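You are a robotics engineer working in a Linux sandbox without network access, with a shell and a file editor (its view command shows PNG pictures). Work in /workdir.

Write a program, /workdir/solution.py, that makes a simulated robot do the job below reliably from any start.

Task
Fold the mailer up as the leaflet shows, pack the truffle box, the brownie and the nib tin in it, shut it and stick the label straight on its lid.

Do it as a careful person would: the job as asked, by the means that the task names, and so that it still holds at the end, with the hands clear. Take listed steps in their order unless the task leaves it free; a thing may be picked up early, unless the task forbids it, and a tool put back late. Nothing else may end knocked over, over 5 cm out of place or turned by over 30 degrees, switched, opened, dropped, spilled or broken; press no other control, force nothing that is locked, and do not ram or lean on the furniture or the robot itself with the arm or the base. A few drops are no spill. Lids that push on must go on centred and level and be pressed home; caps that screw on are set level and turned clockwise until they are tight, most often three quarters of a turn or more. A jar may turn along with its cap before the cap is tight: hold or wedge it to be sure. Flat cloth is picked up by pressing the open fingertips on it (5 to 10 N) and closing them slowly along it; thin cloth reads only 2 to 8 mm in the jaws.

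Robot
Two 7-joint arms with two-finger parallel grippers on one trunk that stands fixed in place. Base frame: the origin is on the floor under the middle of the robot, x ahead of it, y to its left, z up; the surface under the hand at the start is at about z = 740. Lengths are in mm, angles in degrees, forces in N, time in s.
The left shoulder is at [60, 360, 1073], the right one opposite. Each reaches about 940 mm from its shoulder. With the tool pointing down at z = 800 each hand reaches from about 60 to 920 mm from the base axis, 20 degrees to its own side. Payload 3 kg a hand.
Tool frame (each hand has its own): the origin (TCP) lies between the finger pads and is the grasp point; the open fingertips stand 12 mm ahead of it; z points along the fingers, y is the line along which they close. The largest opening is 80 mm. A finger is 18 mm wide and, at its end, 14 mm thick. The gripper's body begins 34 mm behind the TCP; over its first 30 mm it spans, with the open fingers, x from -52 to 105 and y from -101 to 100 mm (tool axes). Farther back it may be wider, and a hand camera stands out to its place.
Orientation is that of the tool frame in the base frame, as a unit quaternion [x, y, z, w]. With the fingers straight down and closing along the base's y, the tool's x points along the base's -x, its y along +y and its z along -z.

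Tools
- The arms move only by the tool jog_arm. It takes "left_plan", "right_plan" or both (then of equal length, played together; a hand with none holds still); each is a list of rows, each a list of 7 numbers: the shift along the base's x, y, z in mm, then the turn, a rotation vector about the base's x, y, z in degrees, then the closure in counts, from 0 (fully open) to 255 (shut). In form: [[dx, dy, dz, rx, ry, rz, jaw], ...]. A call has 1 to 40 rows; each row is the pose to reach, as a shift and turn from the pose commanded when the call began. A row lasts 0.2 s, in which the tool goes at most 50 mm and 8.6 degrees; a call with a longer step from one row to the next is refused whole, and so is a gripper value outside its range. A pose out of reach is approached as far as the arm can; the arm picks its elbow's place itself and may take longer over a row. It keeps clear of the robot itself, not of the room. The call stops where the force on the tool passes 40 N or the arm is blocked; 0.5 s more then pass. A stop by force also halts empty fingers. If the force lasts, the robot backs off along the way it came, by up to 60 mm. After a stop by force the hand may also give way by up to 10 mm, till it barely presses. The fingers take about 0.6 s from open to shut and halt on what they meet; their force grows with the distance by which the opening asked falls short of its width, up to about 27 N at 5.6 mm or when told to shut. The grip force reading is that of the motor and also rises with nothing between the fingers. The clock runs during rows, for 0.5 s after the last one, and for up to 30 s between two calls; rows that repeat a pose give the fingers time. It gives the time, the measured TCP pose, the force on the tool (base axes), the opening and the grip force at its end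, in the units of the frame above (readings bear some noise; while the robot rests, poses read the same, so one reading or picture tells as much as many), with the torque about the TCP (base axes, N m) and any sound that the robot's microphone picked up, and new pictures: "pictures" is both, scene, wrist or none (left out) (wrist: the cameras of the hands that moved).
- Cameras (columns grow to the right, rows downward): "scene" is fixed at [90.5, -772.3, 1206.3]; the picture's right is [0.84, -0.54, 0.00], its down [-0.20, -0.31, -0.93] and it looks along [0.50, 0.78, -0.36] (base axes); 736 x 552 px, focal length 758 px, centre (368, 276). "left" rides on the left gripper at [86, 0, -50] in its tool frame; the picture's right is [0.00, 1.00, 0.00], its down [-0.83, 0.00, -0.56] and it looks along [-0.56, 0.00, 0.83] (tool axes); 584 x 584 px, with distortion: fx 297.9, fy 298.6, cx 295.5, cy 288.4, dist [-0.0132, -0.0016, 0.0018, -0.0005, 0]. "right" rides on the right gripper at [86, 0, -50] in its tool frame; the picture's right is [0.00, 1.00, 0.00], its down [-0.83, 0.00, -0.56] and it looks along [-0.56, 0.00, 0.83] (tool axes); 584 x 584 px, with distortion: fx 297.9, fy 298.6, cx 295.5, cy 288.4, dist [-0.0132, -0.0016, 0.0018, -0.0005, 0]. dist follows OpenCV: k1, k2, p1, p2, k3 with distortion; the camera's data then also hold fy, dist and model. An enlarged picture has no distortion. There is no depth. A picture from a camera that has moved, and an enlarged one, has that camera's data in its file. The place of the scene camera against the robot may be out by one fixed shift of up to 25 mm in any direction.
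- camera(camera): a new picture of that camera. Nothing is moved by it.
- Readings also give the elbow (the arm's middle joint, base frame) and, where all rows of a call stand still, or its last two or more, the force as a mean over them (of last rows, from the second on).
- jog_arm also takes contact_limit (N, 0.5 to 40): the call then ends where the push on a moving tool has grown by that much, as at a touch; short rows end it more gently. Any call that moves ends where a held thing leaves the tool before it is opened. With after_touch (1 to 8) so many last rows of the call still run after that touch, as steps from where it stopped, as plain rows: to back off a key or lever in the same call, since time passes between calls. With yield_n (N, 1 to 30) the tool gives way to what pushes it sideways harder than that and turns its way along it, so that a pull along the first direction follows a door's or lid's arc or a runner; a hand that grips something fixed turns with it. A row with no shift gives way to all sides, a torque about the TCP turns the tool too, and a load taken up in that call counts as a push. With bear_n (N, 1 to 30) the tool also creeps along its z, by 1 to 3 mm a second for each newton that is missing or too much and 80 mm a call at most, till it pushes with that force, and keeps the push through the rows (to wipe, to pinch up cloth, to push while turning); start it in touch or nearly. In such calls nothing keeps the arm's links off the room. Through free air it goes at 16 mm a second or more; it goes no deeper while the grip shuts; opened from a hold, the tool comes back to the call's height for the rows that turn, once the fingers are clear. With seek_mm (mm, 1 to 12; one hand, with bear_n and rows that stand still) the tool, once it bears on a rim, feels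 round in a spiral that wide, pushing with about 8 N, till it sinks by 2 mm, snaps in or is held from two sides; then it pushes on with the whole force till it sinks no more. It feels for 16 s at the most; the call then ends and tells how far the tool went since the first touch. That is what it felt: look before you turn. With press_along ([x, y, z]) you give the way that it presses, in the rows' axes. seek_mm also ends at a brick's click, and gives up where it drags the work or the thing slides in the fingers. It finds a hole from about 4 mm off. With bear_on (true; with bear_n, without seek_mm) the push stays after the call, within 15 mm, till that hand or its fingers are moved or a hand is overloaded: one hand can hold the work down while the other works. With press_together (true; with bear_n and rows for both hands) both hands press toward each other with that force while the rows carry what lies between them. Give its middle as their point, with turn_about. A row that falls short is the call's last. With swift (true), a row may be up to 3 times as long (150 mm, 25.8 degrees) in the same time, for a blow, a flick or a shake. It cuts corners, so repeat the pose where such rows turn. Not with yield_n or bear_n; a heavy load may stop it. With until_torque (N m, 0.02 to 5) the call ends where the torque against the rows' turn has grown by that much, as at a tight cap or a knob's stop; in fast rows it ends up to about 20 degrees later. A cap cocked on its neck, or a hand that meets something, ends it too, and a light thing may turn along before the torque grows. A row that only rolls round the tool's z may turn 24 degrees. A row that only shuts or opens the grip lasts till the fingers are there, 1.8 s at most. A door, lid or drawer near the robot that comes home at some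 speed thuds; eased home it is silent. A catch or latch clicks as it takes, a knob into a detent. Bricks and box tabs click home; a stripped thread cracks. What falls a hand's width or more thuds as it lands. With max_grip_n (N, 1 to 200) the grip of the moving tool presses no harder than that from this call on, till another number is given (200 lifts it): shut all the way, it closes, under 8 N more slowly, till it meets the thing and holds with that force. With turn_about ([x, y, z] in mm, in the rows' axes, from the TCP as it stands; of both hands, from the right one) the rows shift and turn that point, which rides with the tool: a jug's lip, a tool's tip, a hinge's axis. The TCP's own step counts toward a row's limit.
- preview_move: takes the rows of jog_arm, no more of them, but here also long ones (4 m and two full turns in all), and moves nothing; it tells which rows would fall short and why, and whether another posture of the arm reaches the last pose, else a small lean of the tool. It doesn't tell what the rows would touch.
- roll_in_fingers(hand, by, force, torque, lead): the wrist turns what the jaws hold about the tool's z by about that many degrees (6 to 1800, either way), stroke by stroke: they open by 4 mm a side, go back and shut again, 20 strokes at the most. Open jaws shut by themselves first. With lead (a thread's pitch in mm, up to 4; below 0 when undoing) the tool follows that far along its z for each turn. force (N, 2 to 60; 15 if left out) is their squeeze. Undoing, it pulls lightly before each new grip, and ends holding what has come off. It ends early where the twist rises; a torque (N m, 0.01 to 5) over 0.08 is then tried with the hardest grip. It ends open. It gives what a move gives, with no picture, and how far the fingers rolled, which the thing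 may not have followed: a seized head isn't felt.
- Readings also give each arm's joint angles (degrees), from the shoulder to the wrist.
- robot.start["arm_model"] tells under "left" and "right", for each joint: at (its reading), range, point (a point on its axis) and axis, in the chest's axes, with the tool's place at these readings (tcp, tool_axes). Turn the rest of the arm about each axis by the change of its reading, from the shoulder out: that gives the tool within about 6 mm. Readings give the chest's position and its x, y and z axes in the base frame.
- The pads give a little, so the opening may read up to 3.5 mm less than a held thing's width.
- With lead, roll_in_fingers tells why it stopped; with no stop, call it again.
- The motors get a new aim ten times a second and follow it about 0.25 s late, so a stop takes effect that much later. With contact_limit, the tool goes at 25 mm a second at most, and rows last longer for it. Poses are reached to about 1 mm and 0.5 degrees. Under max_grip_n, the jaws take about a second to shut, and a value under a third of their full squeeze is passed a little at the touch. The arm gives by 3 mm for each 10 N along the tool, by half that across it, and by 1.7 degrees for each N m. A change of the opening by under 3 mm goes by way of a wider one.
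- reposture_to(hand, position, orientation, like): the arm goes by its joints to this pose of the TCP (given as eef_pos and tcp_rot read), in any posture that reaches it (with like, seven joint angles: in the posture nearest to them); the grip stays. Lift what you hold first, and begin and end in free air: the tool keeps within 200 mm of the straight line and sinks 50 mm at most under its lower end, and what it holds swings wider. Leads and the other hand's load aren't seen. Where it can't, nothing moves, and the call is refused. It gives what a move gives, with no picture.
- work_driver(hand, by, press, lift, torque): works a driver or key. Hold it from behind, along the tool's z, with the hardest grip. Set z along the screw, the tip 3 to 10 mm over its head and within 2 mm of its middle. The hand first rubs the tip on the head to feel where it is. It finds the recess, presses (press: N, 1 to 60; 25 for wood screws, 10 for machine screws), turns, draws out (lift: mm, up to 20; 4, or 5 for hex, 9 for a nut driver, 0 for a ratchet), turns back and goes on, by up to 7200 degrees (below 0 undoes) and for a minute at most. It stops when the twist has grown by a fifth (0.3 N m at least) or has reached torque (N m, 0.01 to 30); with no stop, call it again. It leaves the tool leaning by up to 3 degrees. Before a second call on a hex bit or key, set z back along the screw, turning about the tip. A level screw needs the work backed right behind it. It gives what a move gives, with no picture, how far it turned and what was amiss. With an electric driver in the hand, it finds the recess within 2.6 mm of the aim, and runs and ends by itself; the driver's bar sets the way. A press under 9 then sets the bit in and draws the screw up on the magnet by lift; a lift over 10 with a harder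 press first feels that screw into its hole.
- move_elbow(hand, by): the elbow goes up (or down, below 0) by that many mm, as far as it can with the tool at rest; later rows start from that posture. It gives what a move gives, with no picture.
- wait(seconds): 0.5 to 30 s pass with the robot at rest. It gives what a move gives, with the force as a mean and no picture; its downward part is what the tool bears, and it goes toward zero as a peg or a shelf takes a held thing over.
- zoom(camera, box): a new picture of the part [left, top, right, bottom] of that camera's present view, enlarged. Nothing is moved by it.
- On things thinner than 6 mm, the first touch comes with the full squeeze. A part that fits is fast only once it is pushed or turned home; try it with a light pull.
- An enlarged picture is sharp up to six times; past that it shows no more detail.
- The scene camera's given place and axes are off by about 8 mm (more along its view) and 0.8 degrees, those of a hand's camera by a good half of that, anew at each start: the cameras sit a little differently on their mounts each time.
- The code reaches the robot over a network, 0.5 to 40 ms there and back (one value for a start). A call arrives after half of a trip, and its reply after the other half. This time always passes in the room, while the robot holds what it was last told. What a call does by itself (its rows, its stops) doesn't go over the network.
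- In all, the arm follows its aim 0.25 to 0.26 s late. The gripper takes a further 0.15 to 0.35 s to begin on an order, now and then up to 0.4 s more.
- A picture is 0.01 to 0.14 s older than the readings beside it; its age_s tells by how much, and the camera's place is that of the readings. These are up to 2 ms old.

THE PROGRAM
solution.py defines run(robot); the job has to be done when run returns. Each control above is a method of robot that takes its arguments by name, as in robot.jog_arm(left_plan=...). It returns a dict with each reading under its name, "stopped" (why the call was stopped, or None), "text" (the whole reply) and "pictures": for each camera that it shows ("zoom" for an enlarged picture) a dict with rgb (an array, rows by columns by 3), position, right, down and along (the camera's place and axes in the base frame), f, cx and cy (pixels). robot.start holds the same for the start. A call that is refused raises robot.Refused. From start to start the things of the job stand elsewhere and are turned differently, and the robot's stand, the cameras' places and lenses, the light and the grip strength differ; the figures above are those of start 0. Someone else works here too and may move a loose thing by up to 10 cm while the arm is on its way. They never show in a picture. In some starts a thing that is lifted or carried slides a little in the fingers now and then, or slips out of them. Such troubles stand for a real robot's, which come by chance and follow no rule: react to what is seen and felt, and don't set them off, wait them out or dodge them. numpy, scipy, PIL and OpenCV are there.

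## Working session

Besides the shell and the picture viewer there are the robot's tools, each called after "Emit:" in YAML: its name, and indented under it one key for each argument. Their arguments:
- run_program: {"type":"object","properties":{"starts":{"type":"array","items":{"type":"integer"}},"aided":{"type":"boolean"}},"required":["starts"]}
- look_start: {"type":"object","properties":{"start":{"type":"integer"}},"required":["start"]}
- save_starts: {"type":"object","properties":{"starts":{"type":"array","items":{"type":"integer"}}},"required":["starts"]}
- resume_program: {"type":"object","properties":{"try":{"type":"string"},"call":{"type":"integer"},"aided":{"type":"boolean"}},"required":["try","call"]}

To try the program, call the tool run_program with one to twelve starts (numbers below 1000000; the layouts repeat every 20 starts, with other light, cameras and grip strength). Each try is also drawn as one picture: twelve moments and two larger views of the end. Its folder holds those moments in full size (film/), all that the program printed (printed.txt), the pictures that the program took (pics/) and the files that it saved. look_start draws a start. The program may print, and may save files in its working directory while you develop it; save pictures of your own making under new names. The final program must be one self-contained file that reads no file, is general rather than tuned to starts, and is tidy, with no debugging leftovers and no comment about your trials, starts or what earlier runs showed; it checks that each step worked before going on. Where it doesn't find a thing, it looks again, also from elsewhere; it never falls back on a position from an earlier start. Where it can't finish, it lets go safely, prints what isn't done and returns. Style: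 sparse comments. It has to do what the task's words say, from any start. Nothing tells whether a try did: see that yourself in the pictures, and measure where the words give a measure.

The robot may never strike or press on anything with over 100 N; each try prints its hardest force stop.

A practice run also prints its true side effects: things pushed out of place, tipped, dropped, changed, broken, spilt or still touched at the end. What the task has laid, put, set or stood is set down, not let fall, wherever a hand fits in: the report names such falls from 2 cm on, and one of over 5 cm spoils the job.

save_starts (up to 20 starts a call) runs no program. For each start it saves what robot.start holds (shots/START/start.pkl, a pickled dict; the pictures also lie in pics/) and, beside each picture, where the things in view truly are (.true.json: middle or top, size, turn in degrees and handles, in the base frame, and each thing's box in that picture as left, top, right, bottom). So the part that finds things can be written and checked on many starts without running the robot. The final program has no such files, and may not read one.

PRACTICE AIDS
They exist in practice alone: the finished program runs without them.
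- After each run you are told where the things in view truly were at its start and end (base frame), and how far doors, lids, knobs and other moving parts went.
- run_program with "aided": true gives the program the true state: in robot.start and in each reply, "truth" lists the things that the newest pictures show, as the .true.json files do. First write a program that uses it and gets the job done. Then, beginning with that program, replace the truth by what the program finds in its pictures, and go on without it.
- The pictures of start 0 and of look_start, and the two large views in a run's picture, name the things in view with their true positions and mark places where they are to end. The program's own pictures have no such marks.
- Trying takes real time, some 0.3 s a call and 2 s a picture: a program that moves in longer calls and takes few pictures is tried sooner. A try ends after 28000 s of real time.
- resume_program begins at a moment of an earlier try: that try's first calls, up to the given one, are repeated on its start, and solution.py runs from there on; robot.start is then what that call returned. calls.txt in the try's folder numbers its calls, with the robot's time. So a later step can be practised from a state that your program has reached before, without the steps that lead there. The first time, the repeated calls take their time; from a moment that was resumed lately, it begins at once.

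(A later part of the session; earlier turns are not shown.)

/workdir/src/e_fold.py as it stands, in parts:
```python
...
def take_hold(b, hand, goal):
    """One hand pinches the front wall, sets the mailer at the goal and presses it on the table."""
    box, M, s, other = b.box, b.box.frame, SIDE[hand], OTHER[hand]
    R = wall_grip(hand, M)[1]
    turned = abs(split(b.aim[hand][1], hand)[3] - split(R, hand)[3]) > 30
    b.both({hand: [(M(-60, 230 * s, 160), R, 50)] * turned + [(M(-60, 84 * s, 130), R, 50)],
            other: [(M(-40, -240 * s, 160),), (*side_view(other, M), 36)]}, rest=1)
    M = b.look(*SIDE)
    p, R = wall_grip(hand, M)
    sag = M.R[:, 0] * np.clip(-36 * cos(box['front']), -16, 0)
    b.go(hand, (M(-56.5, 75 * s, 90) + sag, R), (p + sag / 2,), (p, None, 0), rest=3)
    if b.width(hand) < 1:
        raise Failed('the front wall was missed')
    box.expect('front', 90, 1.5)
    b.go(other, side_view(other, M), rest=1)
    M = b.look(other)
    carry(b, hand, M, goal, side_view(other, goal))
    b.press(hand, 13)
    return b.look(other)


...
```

```bash
cd /workdir; cat src/f_pack.py src/g_main.py src/z_debug.py; cat dev/mock2.py
```

```text
# ---------------------------------------------------------------- packing, shutting, labelling

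# width, how high the fingertips stay over the thing's foot, its place across the box, grip force, opening asked
PACKING = {'brownie': (34, 8, 1, 6, 28.5), 'truffle box': (40, 22, 46, 7, 0), 'nib tin': (45, 10, -45, 8, 0)}


def packing_place(b):
    tools = [(p, sideways(h, lean)) for h, s in SIDE.items() for p, lean in
             (((-5, 107 * s, 73), 84), ((-5, 150 * s, 80), 84), ((116, 178 * s, 92), 78), ((58, 128 * s, 92), 78))]
    apart = [(u, v, thing.state[:2], 150) for thing in b.goods for u, v in ((56, 138), (-56, 98))]
    return b.best_place(tools, apart, (470, 10, 0), goods=False)


def spot_thing(b, thing, hand='left'):
    """Hovers over a thing until it is seen there, and follows it if it has been moved."""
    round_ = thing.name == 'nib tin'
    for _ in range(4):
        F = Frame(*thing.state[:2], 0 if round_ else wrap(thing['yaw'] + 20, 180) - 20)
        b.go(hand, (F(-10, 0, 140), F.R @ DOWN, 80), rest=1)
        view = b.view(hand)
        thing.slack[:] = 10, 10, 0 if round_ else 10, 0, 0
        if thing.fit([view], (20, 14, 8, 5, 3, 3))[0] > .4 and np.linalg.norm(thing.state[:2] - F.origin[:2]) < 20:
            return Frame(*thing.state[:2], 0 if round_ else F.yaw + wrap(thing['yaw'] - F.yaw, 180))
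        b.shift(hand, 130 * UP, rest=1)
        b.find(thing, [view, b.view(hand)], share=.3)
        on_board = np.all(np.abs(b.board.frame.local(thing.frame.origin))[:2] < (130, 70))
        thing.expect('z', 12 * on_board, 0)
    raise Failed(f'the {thing.name} is not seen clearly')


def pack(b, thing):
    hand, M = 'left', b.box.frame
    width, grip, v, force, asked = PACKING[thing.name]

    def lane(p):
        u, across, _ = M.local(p)
        return [(M(-45, 265, 130), M.R @ DOWN), (M(u, max(across, 265), 135),)]

    b.both({hand: lane(thing.frame.origin), 'right': [(*side_view('right', M, 275, 170), 80)]})
    F = spot_thing(b, thing)
    p = F(-5, 0, thing['z'] + grip + TIP)
    b.go(hand, (p + 45 * UP, F.R @ DOWN, width + 24), (p, None, None, 12), rest=1)
    b.go(hand, (None, None, width + 4), rest=1)
    b.go(hand, (None, None, asked), rest=7, max_grip_n=force)
    if abs(b.width(hand) - width + 3) > 7:
        raise Failed(f'the {thing.name} was missed')
    held = vec(-5, 0, grip + TIP)
    b.go(hand, (p + 15 * UP, None, None, 8), (F(-5, 0, 135),), (lane(p)[1][0], M.R @ DOWN), lane(p)[0],
         (M(-30, v, 125),), step=30, rest=1)
    M = b.look('right')
    p, R = b.pose(hand)
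    thing.state[:] = *(p - M.R @ held)[:2], M.yaw, p[2] - held[2] - TABLE, 0
    thing.slack[:] = 5, 5, 2 * (thing.name != 'nib tin'), 4, 6
    if b.width(hand) < width - 10 or b.readings['left_grip_force'] < 1.5:
        raise Failed(f'the {thing.name} slipped out')
    if thing.fit([b.view(hand), b.view('right')], (20, 12, 8, 5, 3))[0] > .35:
        held = (p - thing.frame(0, 0, thing['z'])) @ M.R
    u, z = np.clip(4 + held[0], -14, -1), max(4 + held[2], 19.5 + TIP, (22.5 + TIP) * (thing.name != 'brownie'))
    b.go(hand, (M(u, v, 105), M.R @ DOWN), (M(u, v, z + 8), None, None, 15), (M(u, v, z), None, None, 3), rest=1)
    b.go(hand, (None, None, width + 7), rest=3, max_grip_n=200)
    b.go(hand, (M(u, v, 95),), (M(-30, v, 135),), step=25, rest=1)
    thing.state[:] = *M(u - held[0], v, 0)[:2], M.yaw, 3, 0
    b.go(hand, (M(-45, 200, 135),))


def hold_rim(b, hand, M):
    s, R = SIDE[hand], M.R @ sideways(hand, 84)
    corner = R @ vec(-8.8, 0, TIP)
    b.go(hand, (M(-5, 175 * s, 100) - corner, R, 56), (M(-5, 135 * s, 73) - corner,),
         (M(-5, 95.5 * s, 69) - corner, None, None, 12))
    b.press(hand, 20)


def leave_rim(b, hand, M):
    p = b.pose(hand)[0]
    b.go(hand, (p + M.R @ vec(0, 2 * SIDE[hand], 16), None, None, 8), (p + M.R @ vec(0, 90 * SIDE[hand], 30),), step=25)


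def fold_wing(b, hand, M):
    wing = f'{hand} wing'
    if wing not in b.done:
        squeeze_flap(b, hand, lambda d, r: M(56.5 - d, (87 + r * (.88 if r > 0 else 1)) * SIDE[hand], 89),
                     M.R @ sideways(hand, 78), 30, 5)
        b.box.expect(wing, 94, 3)
        b.done.add(wing)


def lid_way(lean):
    return vec(-sin(lean), 0, cos(lean))


def tuck_crease(lean):
    return vec(56.5, 0, 62.5) + 109.5 * lid_way(lean)


def fold_tuck(b, M):
    box, hand = b.box, 'right'

    def at(lean, fold, v=70, width=0):
        Q = ry(-lean - fold)
        return M(*(tuck_crease(lean) + Q @ vec(0, -v, 41 + (v - 70) * .2))), M.R @ Q @ sideways(hand, 77), width

    box.expect('lid', box['lid'], 5)
    b.go(hand, (M(20, -210, 170),), at(box['back'] + box['lid'] - 90, box['tuck'], 160, 50), rest=1)
    b.look(hand, slack=1.5)
    lean, fold = box['back'] + box['lid'] - 90, box['tuck']
    b.go(hand, at(lean, fold, 70, 50), step=20)
    b.go(hand, at(lean, fold), rest=3)
    if b.width(hand) < 1:
        raise Failed('the tuck flap was missed')
    box.expect('tuck', 59, 12)
    b.go(hand, *[at(lean - a / 10, a) for a in between(fold + 5, 114, 4.7)], rest=1)
    b.call('wait', seconds=5)
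    b.go(hand, *[at(lean - (a - 60) / 6, a) for a in between(114, 62, 7)])
    b.go(hand, at(lean, 62, 70, 22), rest=2)
    b.go(hand, at(lean, 62, 160, 22), (M(40, -220, 170), M.R @ sideways(hand, 70)), step=25, rest=1)
    b.look(hand, slack=1.5)
    if box['tuck'] < 45:
        raise Failed('the tuck flap does not stay bent')


def close_lid(b, M):
    """One finger rides behind the lid and one on the tuck flap, which they steer in behind the front wall."""
    hand, R = 'right', M.R @ sideways('right', 0, True)

    def behind(lean, back, width=56):
        p = tuck_crease(lean) - back * lid_way(lean) + 1.5 * lid_way(lean - 90)
        return M(*(p + vec(-width / 2, -20, TIP))), R, width

    def roof(lean, fold):
        span = vec(-56, 0, 0) - 1.5 * (lid_way(lean + fold - 90) - lid_way(lean - 90))
        return behind(lean, np.linalg.solve(np.c_[lid_way(lean), lid_way(lean + fold)][::2], span[::2])[0])

    b.go(hand, (M(20, -250, 200), M.R @ sideways(hand, 30), 80), (M(30, -230, 260), R), (behind(-12, 8, 80)[0] + 75 * UP,))
    b.box.expect('lid', 50, 25)
    b.go(hand, *[behind(a, np.interp(a, [10, 50], [8, 14]), 80) for a in range(-12, 51, 4)], step=20)
    b.go(hand, *[behind(50, 14, width) for width in (74, 68, 62, 56, 56)])
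    marks = np.array([(50, 56), (51, 75), (52, 90), (54, 105), (55, 114), (60, 114), (67, 109)])
    for first, last in zip(marks, marks[1:]):
        b.go(hand, *[roof(*mark) for mark in np.linspace(first, last, int((np.abs(last - first) / (2, 4)).max()) + 2)[1:]])
    b.go(hand, *[behind(*mark) for mark in ((69, 50), (71, 42), (74, 34), (78, 28), (82, 25))])
    b.go(hand, *[behind(a, 24) for a in (84, 86, 88)])
    b.press(hand, 10)
    pressed = M.local(b.pose(hand)[0])[2]
    b.call('wait', seconds=3)
    b.go(hand, (b.aim[hand][0] + 20 * UP, None, None, 8), (M(-10, -40, 190),))
    return pressed


def shut(b):
    box, M = b.box, b.box.frame
    b.both({h: [(M(-40, 240 * s, 160),), (*side_view(h, M), 56)] for h, s in SIDE.items()}, rest=1)
    M = b.look(*SIDE)
    if 'left wing' not in b.done:
        hold_rim(b, 'right', M)
        fold_wing(b, 'left', M)
    hold_rim(b, 'left', M)
    if 'right' in b.pressing:
        leave_rim(b, 'right', M)
    if box['tuck'] < 45:
        fold_tuck(b, M)
    if 'right wing' not in b.done:
        b.go('right', (M(70, -190, 105),))
        fold_wing(b, 'right', box.frame)
    close_lid(b, box.frame)
    leave_rim(b, 'left', M)
    b.go('left', side_view('left', M), rest=1)
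    box.expect('lid', 90, 20)
    box.expect('tuck', 89, 3)
    b.look(*SIDE)
    if box['lid'] + box['back'] < 175:
        raise Failed('the lid does not stay shut')


def peel_label(b):
    label, hand = b.label, 'right'
    for _ in range(4):
        L = label.frame
        b.go(hand, (vec(*b.aim[hand][0][:2], TABLE + 200),), (L(0, 0, 190), L.R @ DOWN, 80), rest=1)
        view = b.view(hand)
        if label.fit([view], (20, 14, 8, 5, 3, 3))[0] > .6 and np.linalg.norm(label.frame.origin - L.origin) < 20:
            break
        b.shift(hand, 110 * UP, rest=1)
        views = [view, b.view(hand)]
        b.find(label, views, b.leaflet)
        place_feeder(b, views)
    else:
        raise Failed('the label is not seen clearly')
    L = label.frame
    b.go(hand, (L(-60, -120, 150), L.R @ rx(30) @ DOWN), (L(-42, -70, 98), L.R @ LABEL_TOOL, 26), (L(-37, -48, 87),))
    b.go(hand, (L(*LABEL_GRIP),), step=5, rest=1)
    b.go(hand, (None, None, 0), rest=4)
    b.go(hand, (L(-40, -24, 93),), (L(-110, -21, 103),), step=6)
    b.go(hand, (L(-130, -20, 160),))


LABEL_TOOL = rz(-12) @ rx(54) @ DOWN
LABEL_GRIP = (-33, -27, 80)


def stick_label(b):
    """The right hand lays the label's far corner on the lid, where a left finger pins it before the jaws open."""
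    M = b.box.frame
    tool = rz(-30) @ sideways('left', 24, True)
    b.go('left', (M(24, 150, 160), M.R @ tool, 0))
    peel_label(b)
    M = b.look('left')
    corners = tip_corners(M.R @ tool)
    corner = corners[corners[:, 2] < corners[:, 2].min() + .5].mean(0)

    def finger(z, v=-4):
        return M(24, v, 63 + z) - corner, M.R @ tool, 0

    def carrier(z):
        return M(*(vec(40, 8, 63.5 + z) + rz(-12) @ rx(-36) @ rz(12) @ vec(-73, -55, 0))), M.R @ LABEL_TOOL

    b.both({'right': [carrier(70), carrier(14)], 'left': [finger(40, 60)]}, rest=1)
    b.both({'right': [carrier(0)], 'left': [finger(14)]}, step=5, rest=1)
    b.go('left', finger(3), step=3, rest=1)
    b.both({'right': [(None, None, 16), (None, None, 28), (carrier(-2)[0], None, 38)],
            'left': [finger(0), finger(-2)]}, step=1.5, rest=2)
    b.bear('left', 8, 5)
    b.shift('right', M.R @ vec(0, -35, 3), step=4)
    b.go('right', (b.aim['right'][0] + M.R @ vec(-20, -90, 80),), side_view('right', M, 260, 170))
    b.let_go('left', 60)
    b.done.add('label')


def smooth_label(b):
    label, M = b.label, b.box.frame
    b.both({'left': [(M(20, 0, 170), M.R @ DOWN, 22)], 'right': [side_view('right', M, 275, 170)]}, rest=1)
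    M = b.look(*SIDE)
    label.colour, label.state[:], label.slack[:] = pale, (*M(0, -20, 0)[:2], M.yaw, 62, 0), (8, 8, 5, 1.5, 2)
    views = [b.view(h) for h in SIDE]
    label.scan(label.scorer(views), x=steps(12, 4), y=steps(12, 4), yaw=steps(10, 5))
    if label.fit(views)[0] < .35:
        raise Failed('the label is not seen on the lid')
    L = label.frame
    for u in (29, 10, -10, -29):
        b.go('left', (L(u, 0, 72 + TIP), L.R @ DOWN), (L(u, 0, 65.5 + u / 30 + TIP), None, None, 6))
        b.bear('left', 5, 6)
        b.go('left', (b.pose('left')[0] + 10 * UP,))
    b.go('left', (M(0, 60, 200),), (M(-20, 230, 220),))
    if abs(wrap(L.yaw - M.yaw, 180)) > 6:
        print('The label sits askew.')


# ---------------------------------------------------------------- the job

def clear_hands(b):
    """Opens the jaws a little, backs out along the fingers and rises."""
    for hand in SIDE:
        p, R = b.aim[hand] = b.pose(hand)
        if p[2] > TABLE + 240:
            continue
        try:
            b.go(hand, (None, None, min(b.width(hand) + 14, 80)), rest=2, max_grip_n=200)
            b.go(hand, (p + 8 * UP - 15 * R[:, 2], None, None, 6), (p + 20 * UP - 90 * R[:, 2],), step=20)
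            b.go(hand, (vec(*b.aim[hand][0][:2], TABLE + 250),))
        except (Failed, b.robot.Refused) as trouble:
            print(f'The {hand} hand could not back out: {trouble}')


def stages(b):
    return [('find the things', lambda: survey(b)),
            ('square up the mailer', lambda: square_up(b)),
            ('fold the front wall', lambda: fold_front(b)),
            ('raise the lid', lambda: raise_lid(b)),
            ('fold the back wall', lambda: fold_back(b)),
            ('fold the right ears', lambda: fold_side(b, 'right', wall=False)),
            ('fold the left side', lambda: fold_side(b, 'left')),
            ('fold the right side', lambda: fold_side(b, 'right')),
            *((f'pack the {thing.name}', lambda thing=thing: pack(b, thing)) for thing in b.goods),
            ('shut the mailer', lambda: shut(b)),
            ('stick the label on', lambda: 'label' in b.done or stick_label(b)),
            ('press the label down', lambda: smooth_label(b))]


def run(robot):
    b = Job(robot)
    work(b, stages(b))


def work(b, todo):
    while todo:
        what, stage = todo[0]
        for _ in range(3):
            try:
                stage()
                break
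            except (Failed, b.robot.Refused) as trouble:
                print(f'Trouble while trying to {what}: {trouble}')
                clear_hands(b)
        else:
            print('Not done: ' + ', '.join(what for what, _ in todo) + '.')
            return
        todo.pop(0)
    print('Done.')


import sys, pickle, builtins, time
np.set_printoptions(precision=1, suppress=True, linewidth=220)
_log = open('log.txt', 'w'); _said = {}; _truth = {}; _n = [0]
def print(*a): builtins.print(*a, file=_log, flush=True)
NAMES = {'front': 'front wall', 'back': 'back wall', 'lid': 'lid', 'tuck': 'tuck flap', **{f'{s} {a}': f'{s} {c}' for s in SIDE for a, c in (('front ear', 'front ear'), ('back ear', 'back ear'), ('wing', 'lid wing'), ('outer', 'outer wall'), ('top', 'wall top'), ('inner', 'inner wall'))}}
def _short(k): return ''.join(w[0] for w in k.split()[:-1]) + k.split()[-1][:3].title()
def _where():
    f = sys._getframe(2)
    while f.f_code.co_name in ('call', '_call', 'play', 'both', 'go', 'bear', 'press', 'shift', 'settle', 'hold_down', 'let_go', 'view', '<listcomp>', '_look', 'look', '_fit', '_view'): f = f.f_back
    return f'{f.f_code.co_name}+{f.f_lineno - f.f_code.co_firstlineno}'
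def _take(r):
    for t in r.get('truth') or (): _truth[t['name']] = t
_call0 = Arms.call
def _call(b, name, **k):
    r = _call0(b, name, **k); _n[0] += 1; _take(r)
    if name == 'camera': return r
    t = f"[{_n[0]}] {_where()}" + ('' if name == 'jog_arm' else ' ' + name)
    for h in SIDE:
        f = b.force(h)
        if h + '_plan' in k: t += f" {h[0]}" + (f"F={f.round().astype(int)}" if np.linalg.norm(f) > 2.5 else '') + (f" w={b.width(h):.1f}" if k[h + '_plan'][-1][6] > 160 and b.width(h) > .5 else '')
    for key, n in NAMES.items():
        a = _truth.get('mailer ' + n, {}).get('now')
        if a is not None and abs(a - _said.get(key, 0)) > 2.9: t += f' {_short(key)}={a:.0f}'; _said[key] = a
    for n in ('mailer', 'small beech board', 'label feeder', 'mailer leaflet', 'brownie', 'truffle box', 'nib tin', 'label'):
        m = _truth.get(n)
        if m:
            p = vec(*m['centre'], wrap(m['yaw'] + 90), m['tilt'])
            if n in _said and np.abs(p - _said[n]).max() > 2.5: t += f" {n.split()[-1][:5]}{p.astype(int)}"; _said[n] = p
            _said.setdefault(n, p)
    t += ''.join(' ~' + l for l in r['text'].split('\n') if 'heard' in l)
    if r.get('stopped'): t += ' !!STOP ' + r['stopped'][:110] + ''.join(f" {b.pose(h)[0].round()} {np.round(b.readings[h + '_joint angles'])}" for h in SIDE if h + '_plan' in k)
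    print(re.sub(r'\[ +', '[', re.sub(' +', ' ', t))); return r
Arms.call = _call
_arrive0 = Arms.arrive
def _arrive(b, h, p, R, borne):
    q, Q = b.pose(h)
    if not borne and (np.linalg.norm(q - p) > 9 or np.linalg.norm(rotvec(Q @ R.T)) > 4) and np.linalg.norm(b.force(h)) < 12: print('  !!SHORT', h, p.round(), (q - p).round(), rotvec(Q @ R.T).round(), np.round(b.readings[h + '_joint angles']))
    _arrive0(b, h, p, R, borne)
Arms.arrive = _arrive
_view0 = Arms.view; _views = []
def _view(b, h):
    v = _view0(b, h); _views.append(v); v.n = _n[0]; return v
Arms.view = _view
_fit0 = Thing.fit
def _fit(t, views, *a):
    before = t.state.copy(), t.slack.copy(); r = _fit0(t, views, *a)
    m = _truth.get({'board': 'small beech board', 'leaflet': 'x'}.get(t.name, t.name)); s = f'   fit {t.name} {_where()} {r[0]:.2f}/{r[1]} {t.state[:3].round()}'
    if m:
        e = t.state[:3] - vec(*m['centre'][:2], m['yaw'] + 90); e[2] = wrap(e[2], 360 if t.name == 'mailer' else 180) * (t.name != 'nib tin'); s += f' err{e}' + ' !!ERR' * int(np.abs(e).max() > 3.2)
        if t.slack[3]: s += f" z{t['z'] + TABLE - m['foot_top_z'][0]:.1f} tilt{t['tilt']:.0f}/{m['tilt']}"
    for key, n in NAMES.items() if t.name == 'mailer' else ():
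        a = _truth.get('mailer ' + n, {}).get('now')
        if a is not None and (abs(a - t[key]) > 4 or t.slack[t.index[key]] >= 10): s += f' {_short(key)}={t[key]:.0f}/{a:.0f}'
    print(re.sub(r'\[ +', '[', re.sub(' +', ' ', s)))
    for v in views[-2:] if len(views) < 3 else ():
        im = np.uint8(np.clip(v.rgb[..., ::-1], 0, 255)).copy(); im[v.free == 0] //= 2; k = v.draw(t.solids()); im[cv2.dilate(k, np.ones((3, 3))) > k] = 0, 255, 0
        cv2.imwrite(f'o{v.n:03d}_{v.hand[0]}_{t.name[:3]}.jpg', im)
    pickle.dump(dict(name=t.name, before=before, after=t.state, truth=_truth, views=[{**{k: x for k, x in v.__dict__.items() if k != 'tones'}, 'rgb': cv2.imencode('.png', np.uint8(np.clip(v.rgb, 0, 255)))[1], 'free': cv2.imencode('.png', v.free)[1]} for v in views]), open(f'f{_n[0]:03d}_{t.name[:3]}.pkl', 'wb')) if len(views) < 3 or t.name == 'mailer' else 0
    return r
Thing.fit = _fit
_best0 = Job.best_place
def _best(b, tools, apart, fav, goods=True):
    F = _best0(b, tools, apart, fav, goods); pose = vec(*F.origin[:2], F.yaw)[None]; g = b.room(goods)
    print('   place', pose[0], 'edge', round(b.edge), 'gaps', [int(g(p, pose)[0]) for p in [b.footprint(), *(HAND_POINTS @ R.T + vec(*p) for p, R in tools)]], [int(np.linalg.norm(F(u, v, 0)[:2] - s) - l) for u, v, s, l in apart][:3]); return F
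Job.best_place = _best
def run(robot):
    b = Job(robot); _take(robot.start); todo = []
    def logged(what, stage):
        def go():
            print(f"=== {what} call {_n[0]} t={b.readings['clock']:.0f}")
            pickle.dump({k: v for k, v in b.__dict__.items() if k not in ('robot', 'readings', 'box', 'leaflet', 'board', 'label', 'feeder', 'goods')} | {'things': [(t.state, t.slack) for t in (b.box, b.leaflet, b.board, b.label, b.feeder, *b.goods)], 'clock': b.readings['clock'], 'what': what, 'n': _n[0]}, open(f's{_n[0]:03d}.pkl', 'wb'))
            return stage()
        return what, go
    todo = [logged(*s) for s in stages(b)][:OPT.get('stop', 99)]
    for d in RESUME:
        if abs(d['clock'] - robot.start['clock']) < 40 and np.linalg.norm(d['aim']['left'][0] - robot.start['left_eef_pos']) < 15:
            for t, (s, k) in zip((b.box, b.leaflet, b.board, b.label, b.feeder, *b.goods), d.pop('things')): t.state, t.slack = s, k
            todo = todo[[w for w, _ in todo].index(d['what']):]; _n[0] = d['n']; b.__dict__.update(d); break
    try: work(b, todo)
    finally:
        M = _truth.get('mailer')
        if M:
            F = Frame(*M['centre'][:2], M['yaw'] + 90)
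            print('END', f"t={b.readings['clock']:.0f}", *(f"{n[:3]}{F.local(vec(*_truth[n]['centre'])).round().astype(int)}{wrap(_truth[n]['yaw'] - M['yaw'], 180):.0f}" for n in ('brownie', 'truffle box', 'nib tin', 'label') if n in _truth), *(f"{_short(k)}={_truth['mailer ' + NAMES[k]]['now']:.0f}" for k in ('lid', 'tuck', 'left inner', 'right inner') if 'mailer ' + NAMES[k] in _truth))
"""dry run of src with perfect sight: python3 mock2.py layout..."""
import sys, os, pickle, glob, json, numpy as np
from mock import Robot
LEAF = {0:(701,-154,4),1:(729,-40,9),2:(753,-129,-10),3:(793,-73,2),4:(821,-46,4),5:(814,91,-19),6:(819,150,-13),7:(899,-41,6),9:(766,-35,-17)}
for k in map(int, sys.argv[1:]):
    src = open('/workdir/solution.py').read(); os.makedirs('/tmp/mock', exist_ok=True); os.chdir('/tmp/mock')
    G = {}; exec(compile(src, 'solution.py', 'exec'), G); r = Robot(k); T = r.T; r.start['truth'] = []; r.r['truth'] = []; r.r['left_grip_force'] = 5
    st = lambda n: (*T[n]['centre'][:2], G['wrap'](T[n]['yaw'] + 90))
    def survey(b):
        b.box.state[:3] = st('mailer'); C = b.box.frame(50, 0, 0); V = G['vec']
        b.station(470, 170, 52); b.station(min(C[0] + 100, 600), 340, 36); b.views_from(lambda h, s: (C + V(0, 190 * s, 200), G['rz'](-10 * s) @ G['sideways'](h, 55)))
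        b.edge = round((np.vstack(b.box.solids())[:, 0].min() - 50) / 50) * 50 + 32
        for g in b.goods: g.state[:3] = st(g.name) if g.name in T else st('brownie')
        b.board.state[:3] = *np.mean([g.state[:2] for g in b.goods], 0), b.goods[0]['yaw'] + 90
        b.label.state[:3] = st('label'); b.feeder.state[:3] = *b.label.frame(43, 0, 0)[:2], b.label['yaw']
        b.leaflet.state[:3] = LEAF.get(k, (b.edge + 480, 0, 0))
    def look(b, *h, **kw): b.box.slack = np.minimum(b.box.slack, 3); return b.box.frame
    G['survey'] = survey; G['Job'].look = look; G['Job'].view = lambda b, h: None; G['Thing'].fit = lambda *a: (1, 100); G['Thing'].scan = lambda *a, **k: 0; G['Thing'].scorer = lambda *a: 0
    G['Job'].width = lambda b, h: max(b.readings[h + '_grip_width'], 38 if b.opening[h] < 29 and sys._getframe(1).f_code.co_name == 'pack' else 5)
    s0 = G['seat_tabs']
    def seat(b, *a):
        b0 = b.bear
        def bear(*x, **y): b.clicks += 1; return b0(*x, **y)
        b.bear = bear; s0(b, *a); b.bear = b0
    G['seat_tabs'] = seat; r.move_elbow = lambda **k: r.out()
    if os.environ.get('FAST'):
        import kin; kin.ik = lambda h, p, R, q, n: (q, 0, 0, 0)
    print('--- layout', k); G['run'](r); print(''.join(l for l in open('log.txt') if 'place' in l or 'Trouble' in l or 'one' in l or ('===' in l and not os.environ.get('FAST'))), r.n, 'calls', round(r.r['clock']), 's')
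```

```bash
cd /workdir; sed -i 's/    turned = abs(split(b.aim\[hand\]\[1\], hand)\[3\] - split(R, hand)\[3\]) > 30/    turned = bool(abs(split(b.aim[hand][1], hand)[3] - split(R, hand)[3]) > 30)/' src/e_fold.py; ./mk; cat dev/mock.py; cd dev; time python3 mock2.py 19 2>&1 | tail -40
```

```text
"""dry run: python3 mock.py [start]; checks step limits, reach, hand/hand and hand/table gaps"""
import sys, json, glob, pickle, os, numpy as np
from scipy.spatial.transform import Rotation as Rot
from scipy.spatial import cKDTree
import kin
def boxpts(x, y, z, d=9):
    g = [np.linspace(a, b, max(2, int(abs(b - a) / d) + 1)) for a, b in (x, y, z)]
    P = np.stack(np.meshgrid(*g, indexing='ij'), -1); m = np.ones(P.shape[:3], bool); m[1:-1, 1:-1, 1:-1] = False
    return P[m]
BODY = np.vstack([boxpts((-20, 20), (-85, 85), (-60, -34)), boxpts((-20, 20), (-100, 100), (-60, -41)), boxpts((-31, 31), (-100, 100), (-100, -64)), boxpts((-52, -29), (-20, 20), (-110, -43)), boxpts((73, 110), (-15, 15), (-82, -44)), boxpts((-42, 42), (-42, 42), (-260, -100), 14)])
class Robot:
    class Refused(Exception): pass
    def __init__(s, k):
        s.start = pickle.load(open(f'/workdir/shots/{k}/start.pkl', 'rb')); T = {}
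        for f in glob.glob(f'/workdir/shots/{k}/pics/*.true.json'):
            for t in json.load(open(f))['things']: T[t['name']] = t
        for n in ('left lid wing', 'right lid wing', 'left inner wall', 'right inner wall'): T.setdefault('mailer ' + n, dict(name='mailer ' + n, centre=[0, 0, 0]))
        s.T = T; s.start['mock'] = 1; s.start['truth'] = list(T.values()); s.r = dict(s.start); s.r['left_mean force'] = s.r['right_mean force'] = [0, 0, 0]; s.n = 0
        s.q = {h: s.r[h + '_joint angles'] for h in ('left', 'right')}; s.on = {}
    def pose(s, h): return np.array(s.r[h + '_eef_pos']), Rot.from_quat(s.r[h + '_tcp_rot'])
    def out(s, t=0.): s.n += 1; s.r = dict(s.r, stopped=None, text='', clock=s.r['clock'] + t); return s.r
    def jog_arm(s, **k):
        s.r = dict(s.r); p0 = {h: s.pose(h) for h in s.q}; notes = {}
        plans = {h: k[h + '_plan'] for h in s.q if h + '_plan' in k}; n = len(next(iter(plans.values()))); assert 1 <= n <= 40
        for i in range(n):
            for h, rows in plans.items():
                a = np.array(rows[i]); p, R = p0[h][0] + a[:3], Rot.from_rotvec(np.radians(a[3:6])) * p0[h][1]; q, Q = s.pose(h)
                d = np.degrees((R * Q.inv()).as_rotvec()); lim = 24 if np.linalg.norm(np.cross(d, R.as_matrix()[:, 2])) < .05 else 8.6
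                f = 3 if k.get('swift') else 1
                assert np.linalg.norm(p - q) <= 50 * f and np.linalg.norm(d) <= lim * f and 0 <= a[6] <= 255, (s.n + 1, i, p - q, d)
                s.r[h + '_eef_pos'] = list(p); s.r[h + '_tcp_rot'] = list(R.as_quat()); s.r[h + '_grip_width'] = max(2.7, 80 * (1 - a[6] / 255))
                s.r[h + '_contact_force'] = list(-k['bear_n'] * np.array(k.get('press_along', R.as_matrix()[:, 2]))) if 'bear_n' in k else [0, 0, 0]
                if i % 3 == 2 or i == n - 1:
                    s.q[h], e, m, _ = kin.ik(h, p, R.as_matrix(), s.q[h], 25)
                    if e > 2: s.q[h], e, m, _ = kin.ik(h, p, R.as_matrix(), [*kin.AM[h]['at'][:6], s.q[h][6]], 80)
                    if e > 2: notes[h[0] + ' reach'] = f'{e:.0f} {p.round()} {s.q[h].round()}'
            W = [s.pose(h)[1].apply(BODY) + s.pose(h)[0] for h in s.q]
            g = cKDTree(W[0]).query(W[1], distance_upper_bound=30)[0].min()
            if g < 12: notes['hands'] = min(int(g), notes.get('hands', 99))
            z = min(w[:, 2].min() for w in W) - 740
            if z < 6: notes['table'] = min(int(z), notes.get('table', 99))
        if notes: print(s.n + 1, notes)
        return s.out(.2 * n + .5)
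    def reposture_to(s, hand, position, orientation, like=None):
        s.r = dict(s.r); s.r[hand + '_eef_pos'] = position; s.r[hand + '_tcp_rot'] = orientation; s.q[hand] = like or s.q[hand]; return s.out(3)
    def camera(s, **k): return s.out()
    def zoom(s, **k): return s.out()
    def wait(s, seconds): return s.out(seconds)
if __name__ == '__main__':
    for k in sys.argv[1:] or ['19']:
        src = open('/workdir/solution.py').read(); os.makedirs('/tmp/mock', exist_ok=True); os.chdir('/tmp/mock')
        G = {}; exec(compile(src, 'solution.py', 'exec'), G); r = Robot(int(k))
        if 'carry' in G:
            c0 = G['carry']
            def carry(b, h, M, T, *a, **kw):
                c0(b, h, M, T, *a, **kw); r.T['mailer'].update(centre=list(T.c), yaw=T.yaw - 90)
            G['carry'] = carry
        if 'drag' in G:
            d0 = G['drag']
            def drag(b, M, T):
                d0(b, M, T); r.T['mailer'].update(centre=list(T.c), yaw=T.yaw - 90)
            G['drag'] = drag
        print('--- start', k); G['run'](r); print(r.n, 'calls', round(r.r['clock']), 's', [l.strip() for l in open('log.txt') if '===' in l or 'FAIL' in l])
--- layout 19
24 {'hands': 9}
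119 {'hands': 10}
Traceback (most recent call last):
  File "/workdir/dev/mock2.py", line 28, in <module>
    print('--- layout', k); G['run'](r); print(''.join(l for l in open('log.txt') if 'place' in l or 'Trouble' in l or 'one' in l or ('===' in l and not os.environ.get('FAST'))), r.n, 'calls', round(r.r['clock']), 's')
                            ~~~~~~~~^^^
  File "solution.py", line 1550, in run
    try: work(b, todo)
         ~~~~^^^^^^^^^
  File "solution.py", line 1460, in work
    stage()
    ~~~~~^^
  File "solution.py", line 1542, in go
    pickle.dump({k: v for k, v in b.__dict__.items() if k not in ('robot', 'readings', 'box', 'leaflet', 'board', 'label', 'feeder', 'goods')} | {'things': [(t.state, t.slack) for t in (b.box, b.leaflet, b.board, b.label, b.feeder, *b.goods)], 'clock': b.readings['clock'], 'what': what, 'n': _n[0]}, open(f's{_n[0]:03d}.pkl', 'wb'))
    ~~~~~~~~~~~^^^^^^^^^^^^^^^^^^^^^^^^^^^^^^^^^^^^^^^^^^^^^^^^^^^^^^^^^^^^^^^^^^^^^^^^^^^^^^^^^^^^^^^^^^^^^^^^^^^^^^^^^^^^^^^^^^^^^^^^^^^^^^^^^^^^^^^^^^^^^^^^^^^^^^^^^^^^^^^^^^^^^^^^^^^^^^^^^^^^^^^^^^^^^^^^^^^^^^^^^^^^^^^^^^^^^^^^^^^^^^^^^^^^^^^^^^^^^^^^^^^^^^^^^^^^^^^^^^^^^^^^^^^^^^^^^^^^^^^^^^^^^^^^^^^^^^^^^^^^^^^^^^^^^^^^^^^^^^
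_pickle.PicklingError: Can't pickle <class 'Job'>: attribute lookup Job on builtins failed
real	0m18.356s
user	0m16.526s
sys	0m1.573s
```

```bash
cd /workdir; sed -i 's/s0(b, \*a); b.bear = b0/s0(b, *a); del b.bear/' dev/mock2.py; cd dev; time python3 mock2.py 19 2>&1 | tail -40; grep -n "^\[24\]\|^\[119\]" /tmp/mock/log.txt
```

```text
--- layout 19
24 {'hands': 9}
119 {'hands': 10}
147 {'hands': 10}
242 {'hands': 9}
243 {'hands': 11}
=== find the things call 0 t=0
=== square up the mailer call 3 t=8
   place [490. -12.   5.] edge 382 gaps [84, 180, 32, 44, 56, 173] [82, 64]
=== fold the front wall call 8 t=19
=== raise the lid call 26 t=47
=== fold the back wall call 53 t=85
=== fold the right ears call 68 t=127
   place [478.  36.   0.] edge 382 gaps [118, 303, 215, 107, 33] [83]
=== fold the left side call 88 t=159
   place [478. -36.   0.] edge 382 gaps [160, 227, 225, 122, 52, 149, 384] [83, 69]
=== fold the right side call 127 t=233
   place [478.  24.   0.] edge 382 gaps [183, 310, 136, 204] [65]
   place [466.  12.   0.] edge 382 gaps [224, 320, 320, 211, 268, 160, 134, 51, 116] [182, 294, 267]
=== pack the brownie call 156 t=290
=== pack the truffle box call 166 t=317
=== pack the nib tin call 176 t=342
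=== shut the mailer call 186 t=364
=== stick the label on call 233 t=462
=== press the label down call 248 t=502
Done.
 262 calls 524 s
28:[24] fold_front+25 r
129:[119] roll_wall+10 l
real	0m31.506s
user	0m29.544s
sys	0m2.045s
```

```bash
cd /workdir/dev; time FAST=1 python3 mock2.py 0 1 2 4 6 7 9 10 11 12 13 16 2>&1 | grep -v "hands': \(9\|10\|11\)}" | tail -120
```

```text
--- layout 0
   place [364. -24.  -5.] edge 232 gaps [39, 132, 28, 52, 52, 131] [5, 0]
   place [460.  48.   0.] edge 232 gaps [28, 211, 130, 57, 24] [66]
   place [484. -72.   0.] edge 232 gaps [39, 131, 118, 52, 28, 54, 223] [92, 87]
   place [472.  36.   0.] edge 232 gaps [120, 213, 28, 115] [63]
   place [460.  36.   0.] edge 232 gaps [123, 192, 223, 180, 175, 43, 26, 28, 76] [56, 173, 21]
Done.
 263 calls 534 s
--- layout 1
   place [398. -24.   0.] edge 182 gaps [33, 131, 25, 44, 44, 212] [19, 7]
   place [482. 120.   0.] edge 182 gaps [43, 207, 80, 40, 29] [102]
   place [482. -12.   0.] edge 182 gaps [35, 99, 168, 98, 31, 107, 224] [87, 66]
   place [482. 108.   0.] edge 182 gaps [126, 204, 26, 105] [101]
   place [434. 120.  -5.] edge 182 gaps [151, 190, 213, 151, 152, 52, 28, 29, 99] [57, 158, 97]
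Done.
 262 calls 524 s
--- layout 2
   place [400. -12.  -5.] edge 232 gaps [24, 132, 24, 43, 53, 100] [31, 28]
   place [484.  48.   0.] edge 232 gaps [40, 163, 113, 40, 31] [90]
   place [ 460. -168.    0.] edge 232 gaps [33, 80, 174, 67, 24, 99, 325] [99, 112]
   place [484.  36.   0.] edge 232 gaps [48, 165, 28, 109] [75]
   place [448.  36.   0.] edge 232 gaps [84, 279, 296, 235, 245, 60, 60, 36, 88] [30, 148, 3]
Done.
 262 calls 522 s
--- layout 4
   place [476. -36.   0.] edge 332 gaps [34, 148, 26, 49, 53, 31] [94, 45]
   place [416.  24.   0.] edge 332 gaps [25, 223, 201, 95, 24] [21]
   place [ 464. -132.    0.] edge 332 gaps [84, 126, 140, 59, 26, 73, 344] [88, 96]
   place [476.  24.   0.] edge 332 gaps [84, 179, 60, 134] [63]
   place [452.  24.   5.] edge 332 gaps [101, 290, 303, 207, 247, 76, 72, 24, 75] [3, 105, 1]
Done.
 267 calls 536 s
--- layout 6
   place [462. -36.   5.] edge 282 gaps [26, 116, 49, 53, 40, 109] [66, 28]
   place [438. 108.   5.] edge 282 gaps [30, 187, 154, 86, 32] [86]
   place [474. -36.   0.] edge 282 gaps [70, 147, 91, 51, 35, 33, 346] [79, 65]
   place [474.  24.   0.] edge 282 gaps [95, 226, 39, 113] [62]
   place [426.  48.  -5.] edge 282 gaps [134, 309, 314, 200, 249, 131, 107, 28, 92] [99, 194, 33]
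Done.
 272 calls 548 s
--- layout 7
   place [478. -48.   5.] edge 382 gaps [28, 123, 96, 112, 120, 69] [86, 30]
   place [466.  24.   0.] edge 382 gaps [26, 184, 169, 96, 40] [71]
   place [ 478. -168.    0.] edge 382 gaps [39, 131, 153, 71, 24, 83, 405] [115, 127]
   place [478.  24.   0.] edge 382 gaps [43, 174, 83, 167] [65]
   place [454. -12.   0.] edge 382 gaps [80, 344, 345, 238, 292, 70, 64, 28, 99] [30, 135, 96]
Done.
 262 calls 522 s
--- layout 9
   place [378. -36.  -5.] edge 282 gaps [16, 170, 16, 34, 46, 32] [23, -3]
   place [378.  36.  20.] edge 282 gaps [21, 170, 49, 26, 33] [120]
   place [ 414. -120.    0.] edge 282 gaps [24, 107, 71, 48, 68, 28, 372] [37, 47]
   place [474.  60.   0.] edge 282 gaps [44, 108, 24, 102] [73]
   place [390.  24. -15.] edge 282 gaps [78, 304, 304, 196, 249, 135, 110, 28, 86] [18, 82, 2]
Done.
 262 calls 526 s
--- layout 10
   place [388.  72. -10.] edge 232 gaps [36, 132, 32, 28, 46, 55] [8, 107]
   place [388. 144.  10.] edge 232 gaps [22, 213, 93, 42, 19] [80]
   place [424. -12.  -5.] edge 232 gaps [25, 121, 111, 55, 32, 53, 271] [63, 32]
   place [448. 144.   0.] edge 232 gaps [74, 165, 25, 110] [89]
   place [376. 156.   0.] edge 232 gaps [102, 273, 283, 216, 230, 71, 56, 31, 101] [-4, 97, 10]
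Done.
 262 calls 523 s
--- layout 11
   place [504. -12.   0.] edge 432 gaps [115, 214, 80, 64, 86, 187] [111, 82]
   place [504.  24.   0.] edge 432 gaps [151, 333, 262, 155, 40] [109]
   place [504. -36.   0.] edge 432 gaps [187, 255, 252, 151, 64, 176, 408] [109, 94]
   place [504.  24.   0.] edge 432 gaps [218, 333, 181, 254] [90]
   place [504.  12.   0.] edge 432 gaps [235, 328, 328, 223, 276, 180, 166, 53, 127] [135, 248, 140]
Done.
 262 calls 524 s
--- layout 12
   place [376.  12.  -5.] edge 232 gaps [16, 144, 24, 16, 36, 31] [0, 38]
   place [ 424. -204.   -5.] edge 232 gaps [35, 142, 138, 75, 25] [83]
   place [448. -72.   0.] edge 232 gaps [26, 90, 81, 36, 28, 40, 264] [57, 54]
   place [472.  60.  -5.] edge 232 gaps [79, 143, 25, 100] [51]
   place [ 412. -192.  -10.] edge 232 gaps [64, 164, 192, 69, 132, 33, 64, 28, 25] [287, 329, 371]
Done.
 262 calls 525 s
--- layout 13
   place [426. -36.  -5.] edge 282 gaps [26, 144, 32, 42, 44, 45] [65, 22]
   place [426.  60.   5.] edge 282 gaps [32, 171, 107, 42, 25] [66]
   place [ 438. -120.   -5.] edge 282 gaps [26, 107, 97, 56, 36, 46, 300] [89, 87]
   place [474.  60.   0.] edge 282 gaps [43, 126, 31, 109] [73]
   place [390.  48.   0.] edge 282 gaps [83, 296, 300, 194, 244, 66, 67, 28, 91] [56, 168, -3]
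Done.
 267 calls 536 s
--- layout 16
   place [414. -48.   0.] edge 282 gaps [24, 136, 21, 16, 36, 40] [45, -2]
   place [ 438. -180.  -10.] edge 282 gaps [92, 191, 190, 85, 25] [44]
   place [ 474. -120.    0.] edge 282 gaps [44, 81, 51, 46, 32, 40, 288] [94, 99]
   place [474.  24.   0.] edge 282 gaps [80, 153, 36, 99] [62]
   place [366. -12.   5.] edge 282 gaps [112, 332, 336, 230, 284, 117, 96, 24, 79] [41, 154, 103]
Done.
 263 calls 534 s
real	1m34.332s
user	1m13.555s
sys	0m20.748s
```

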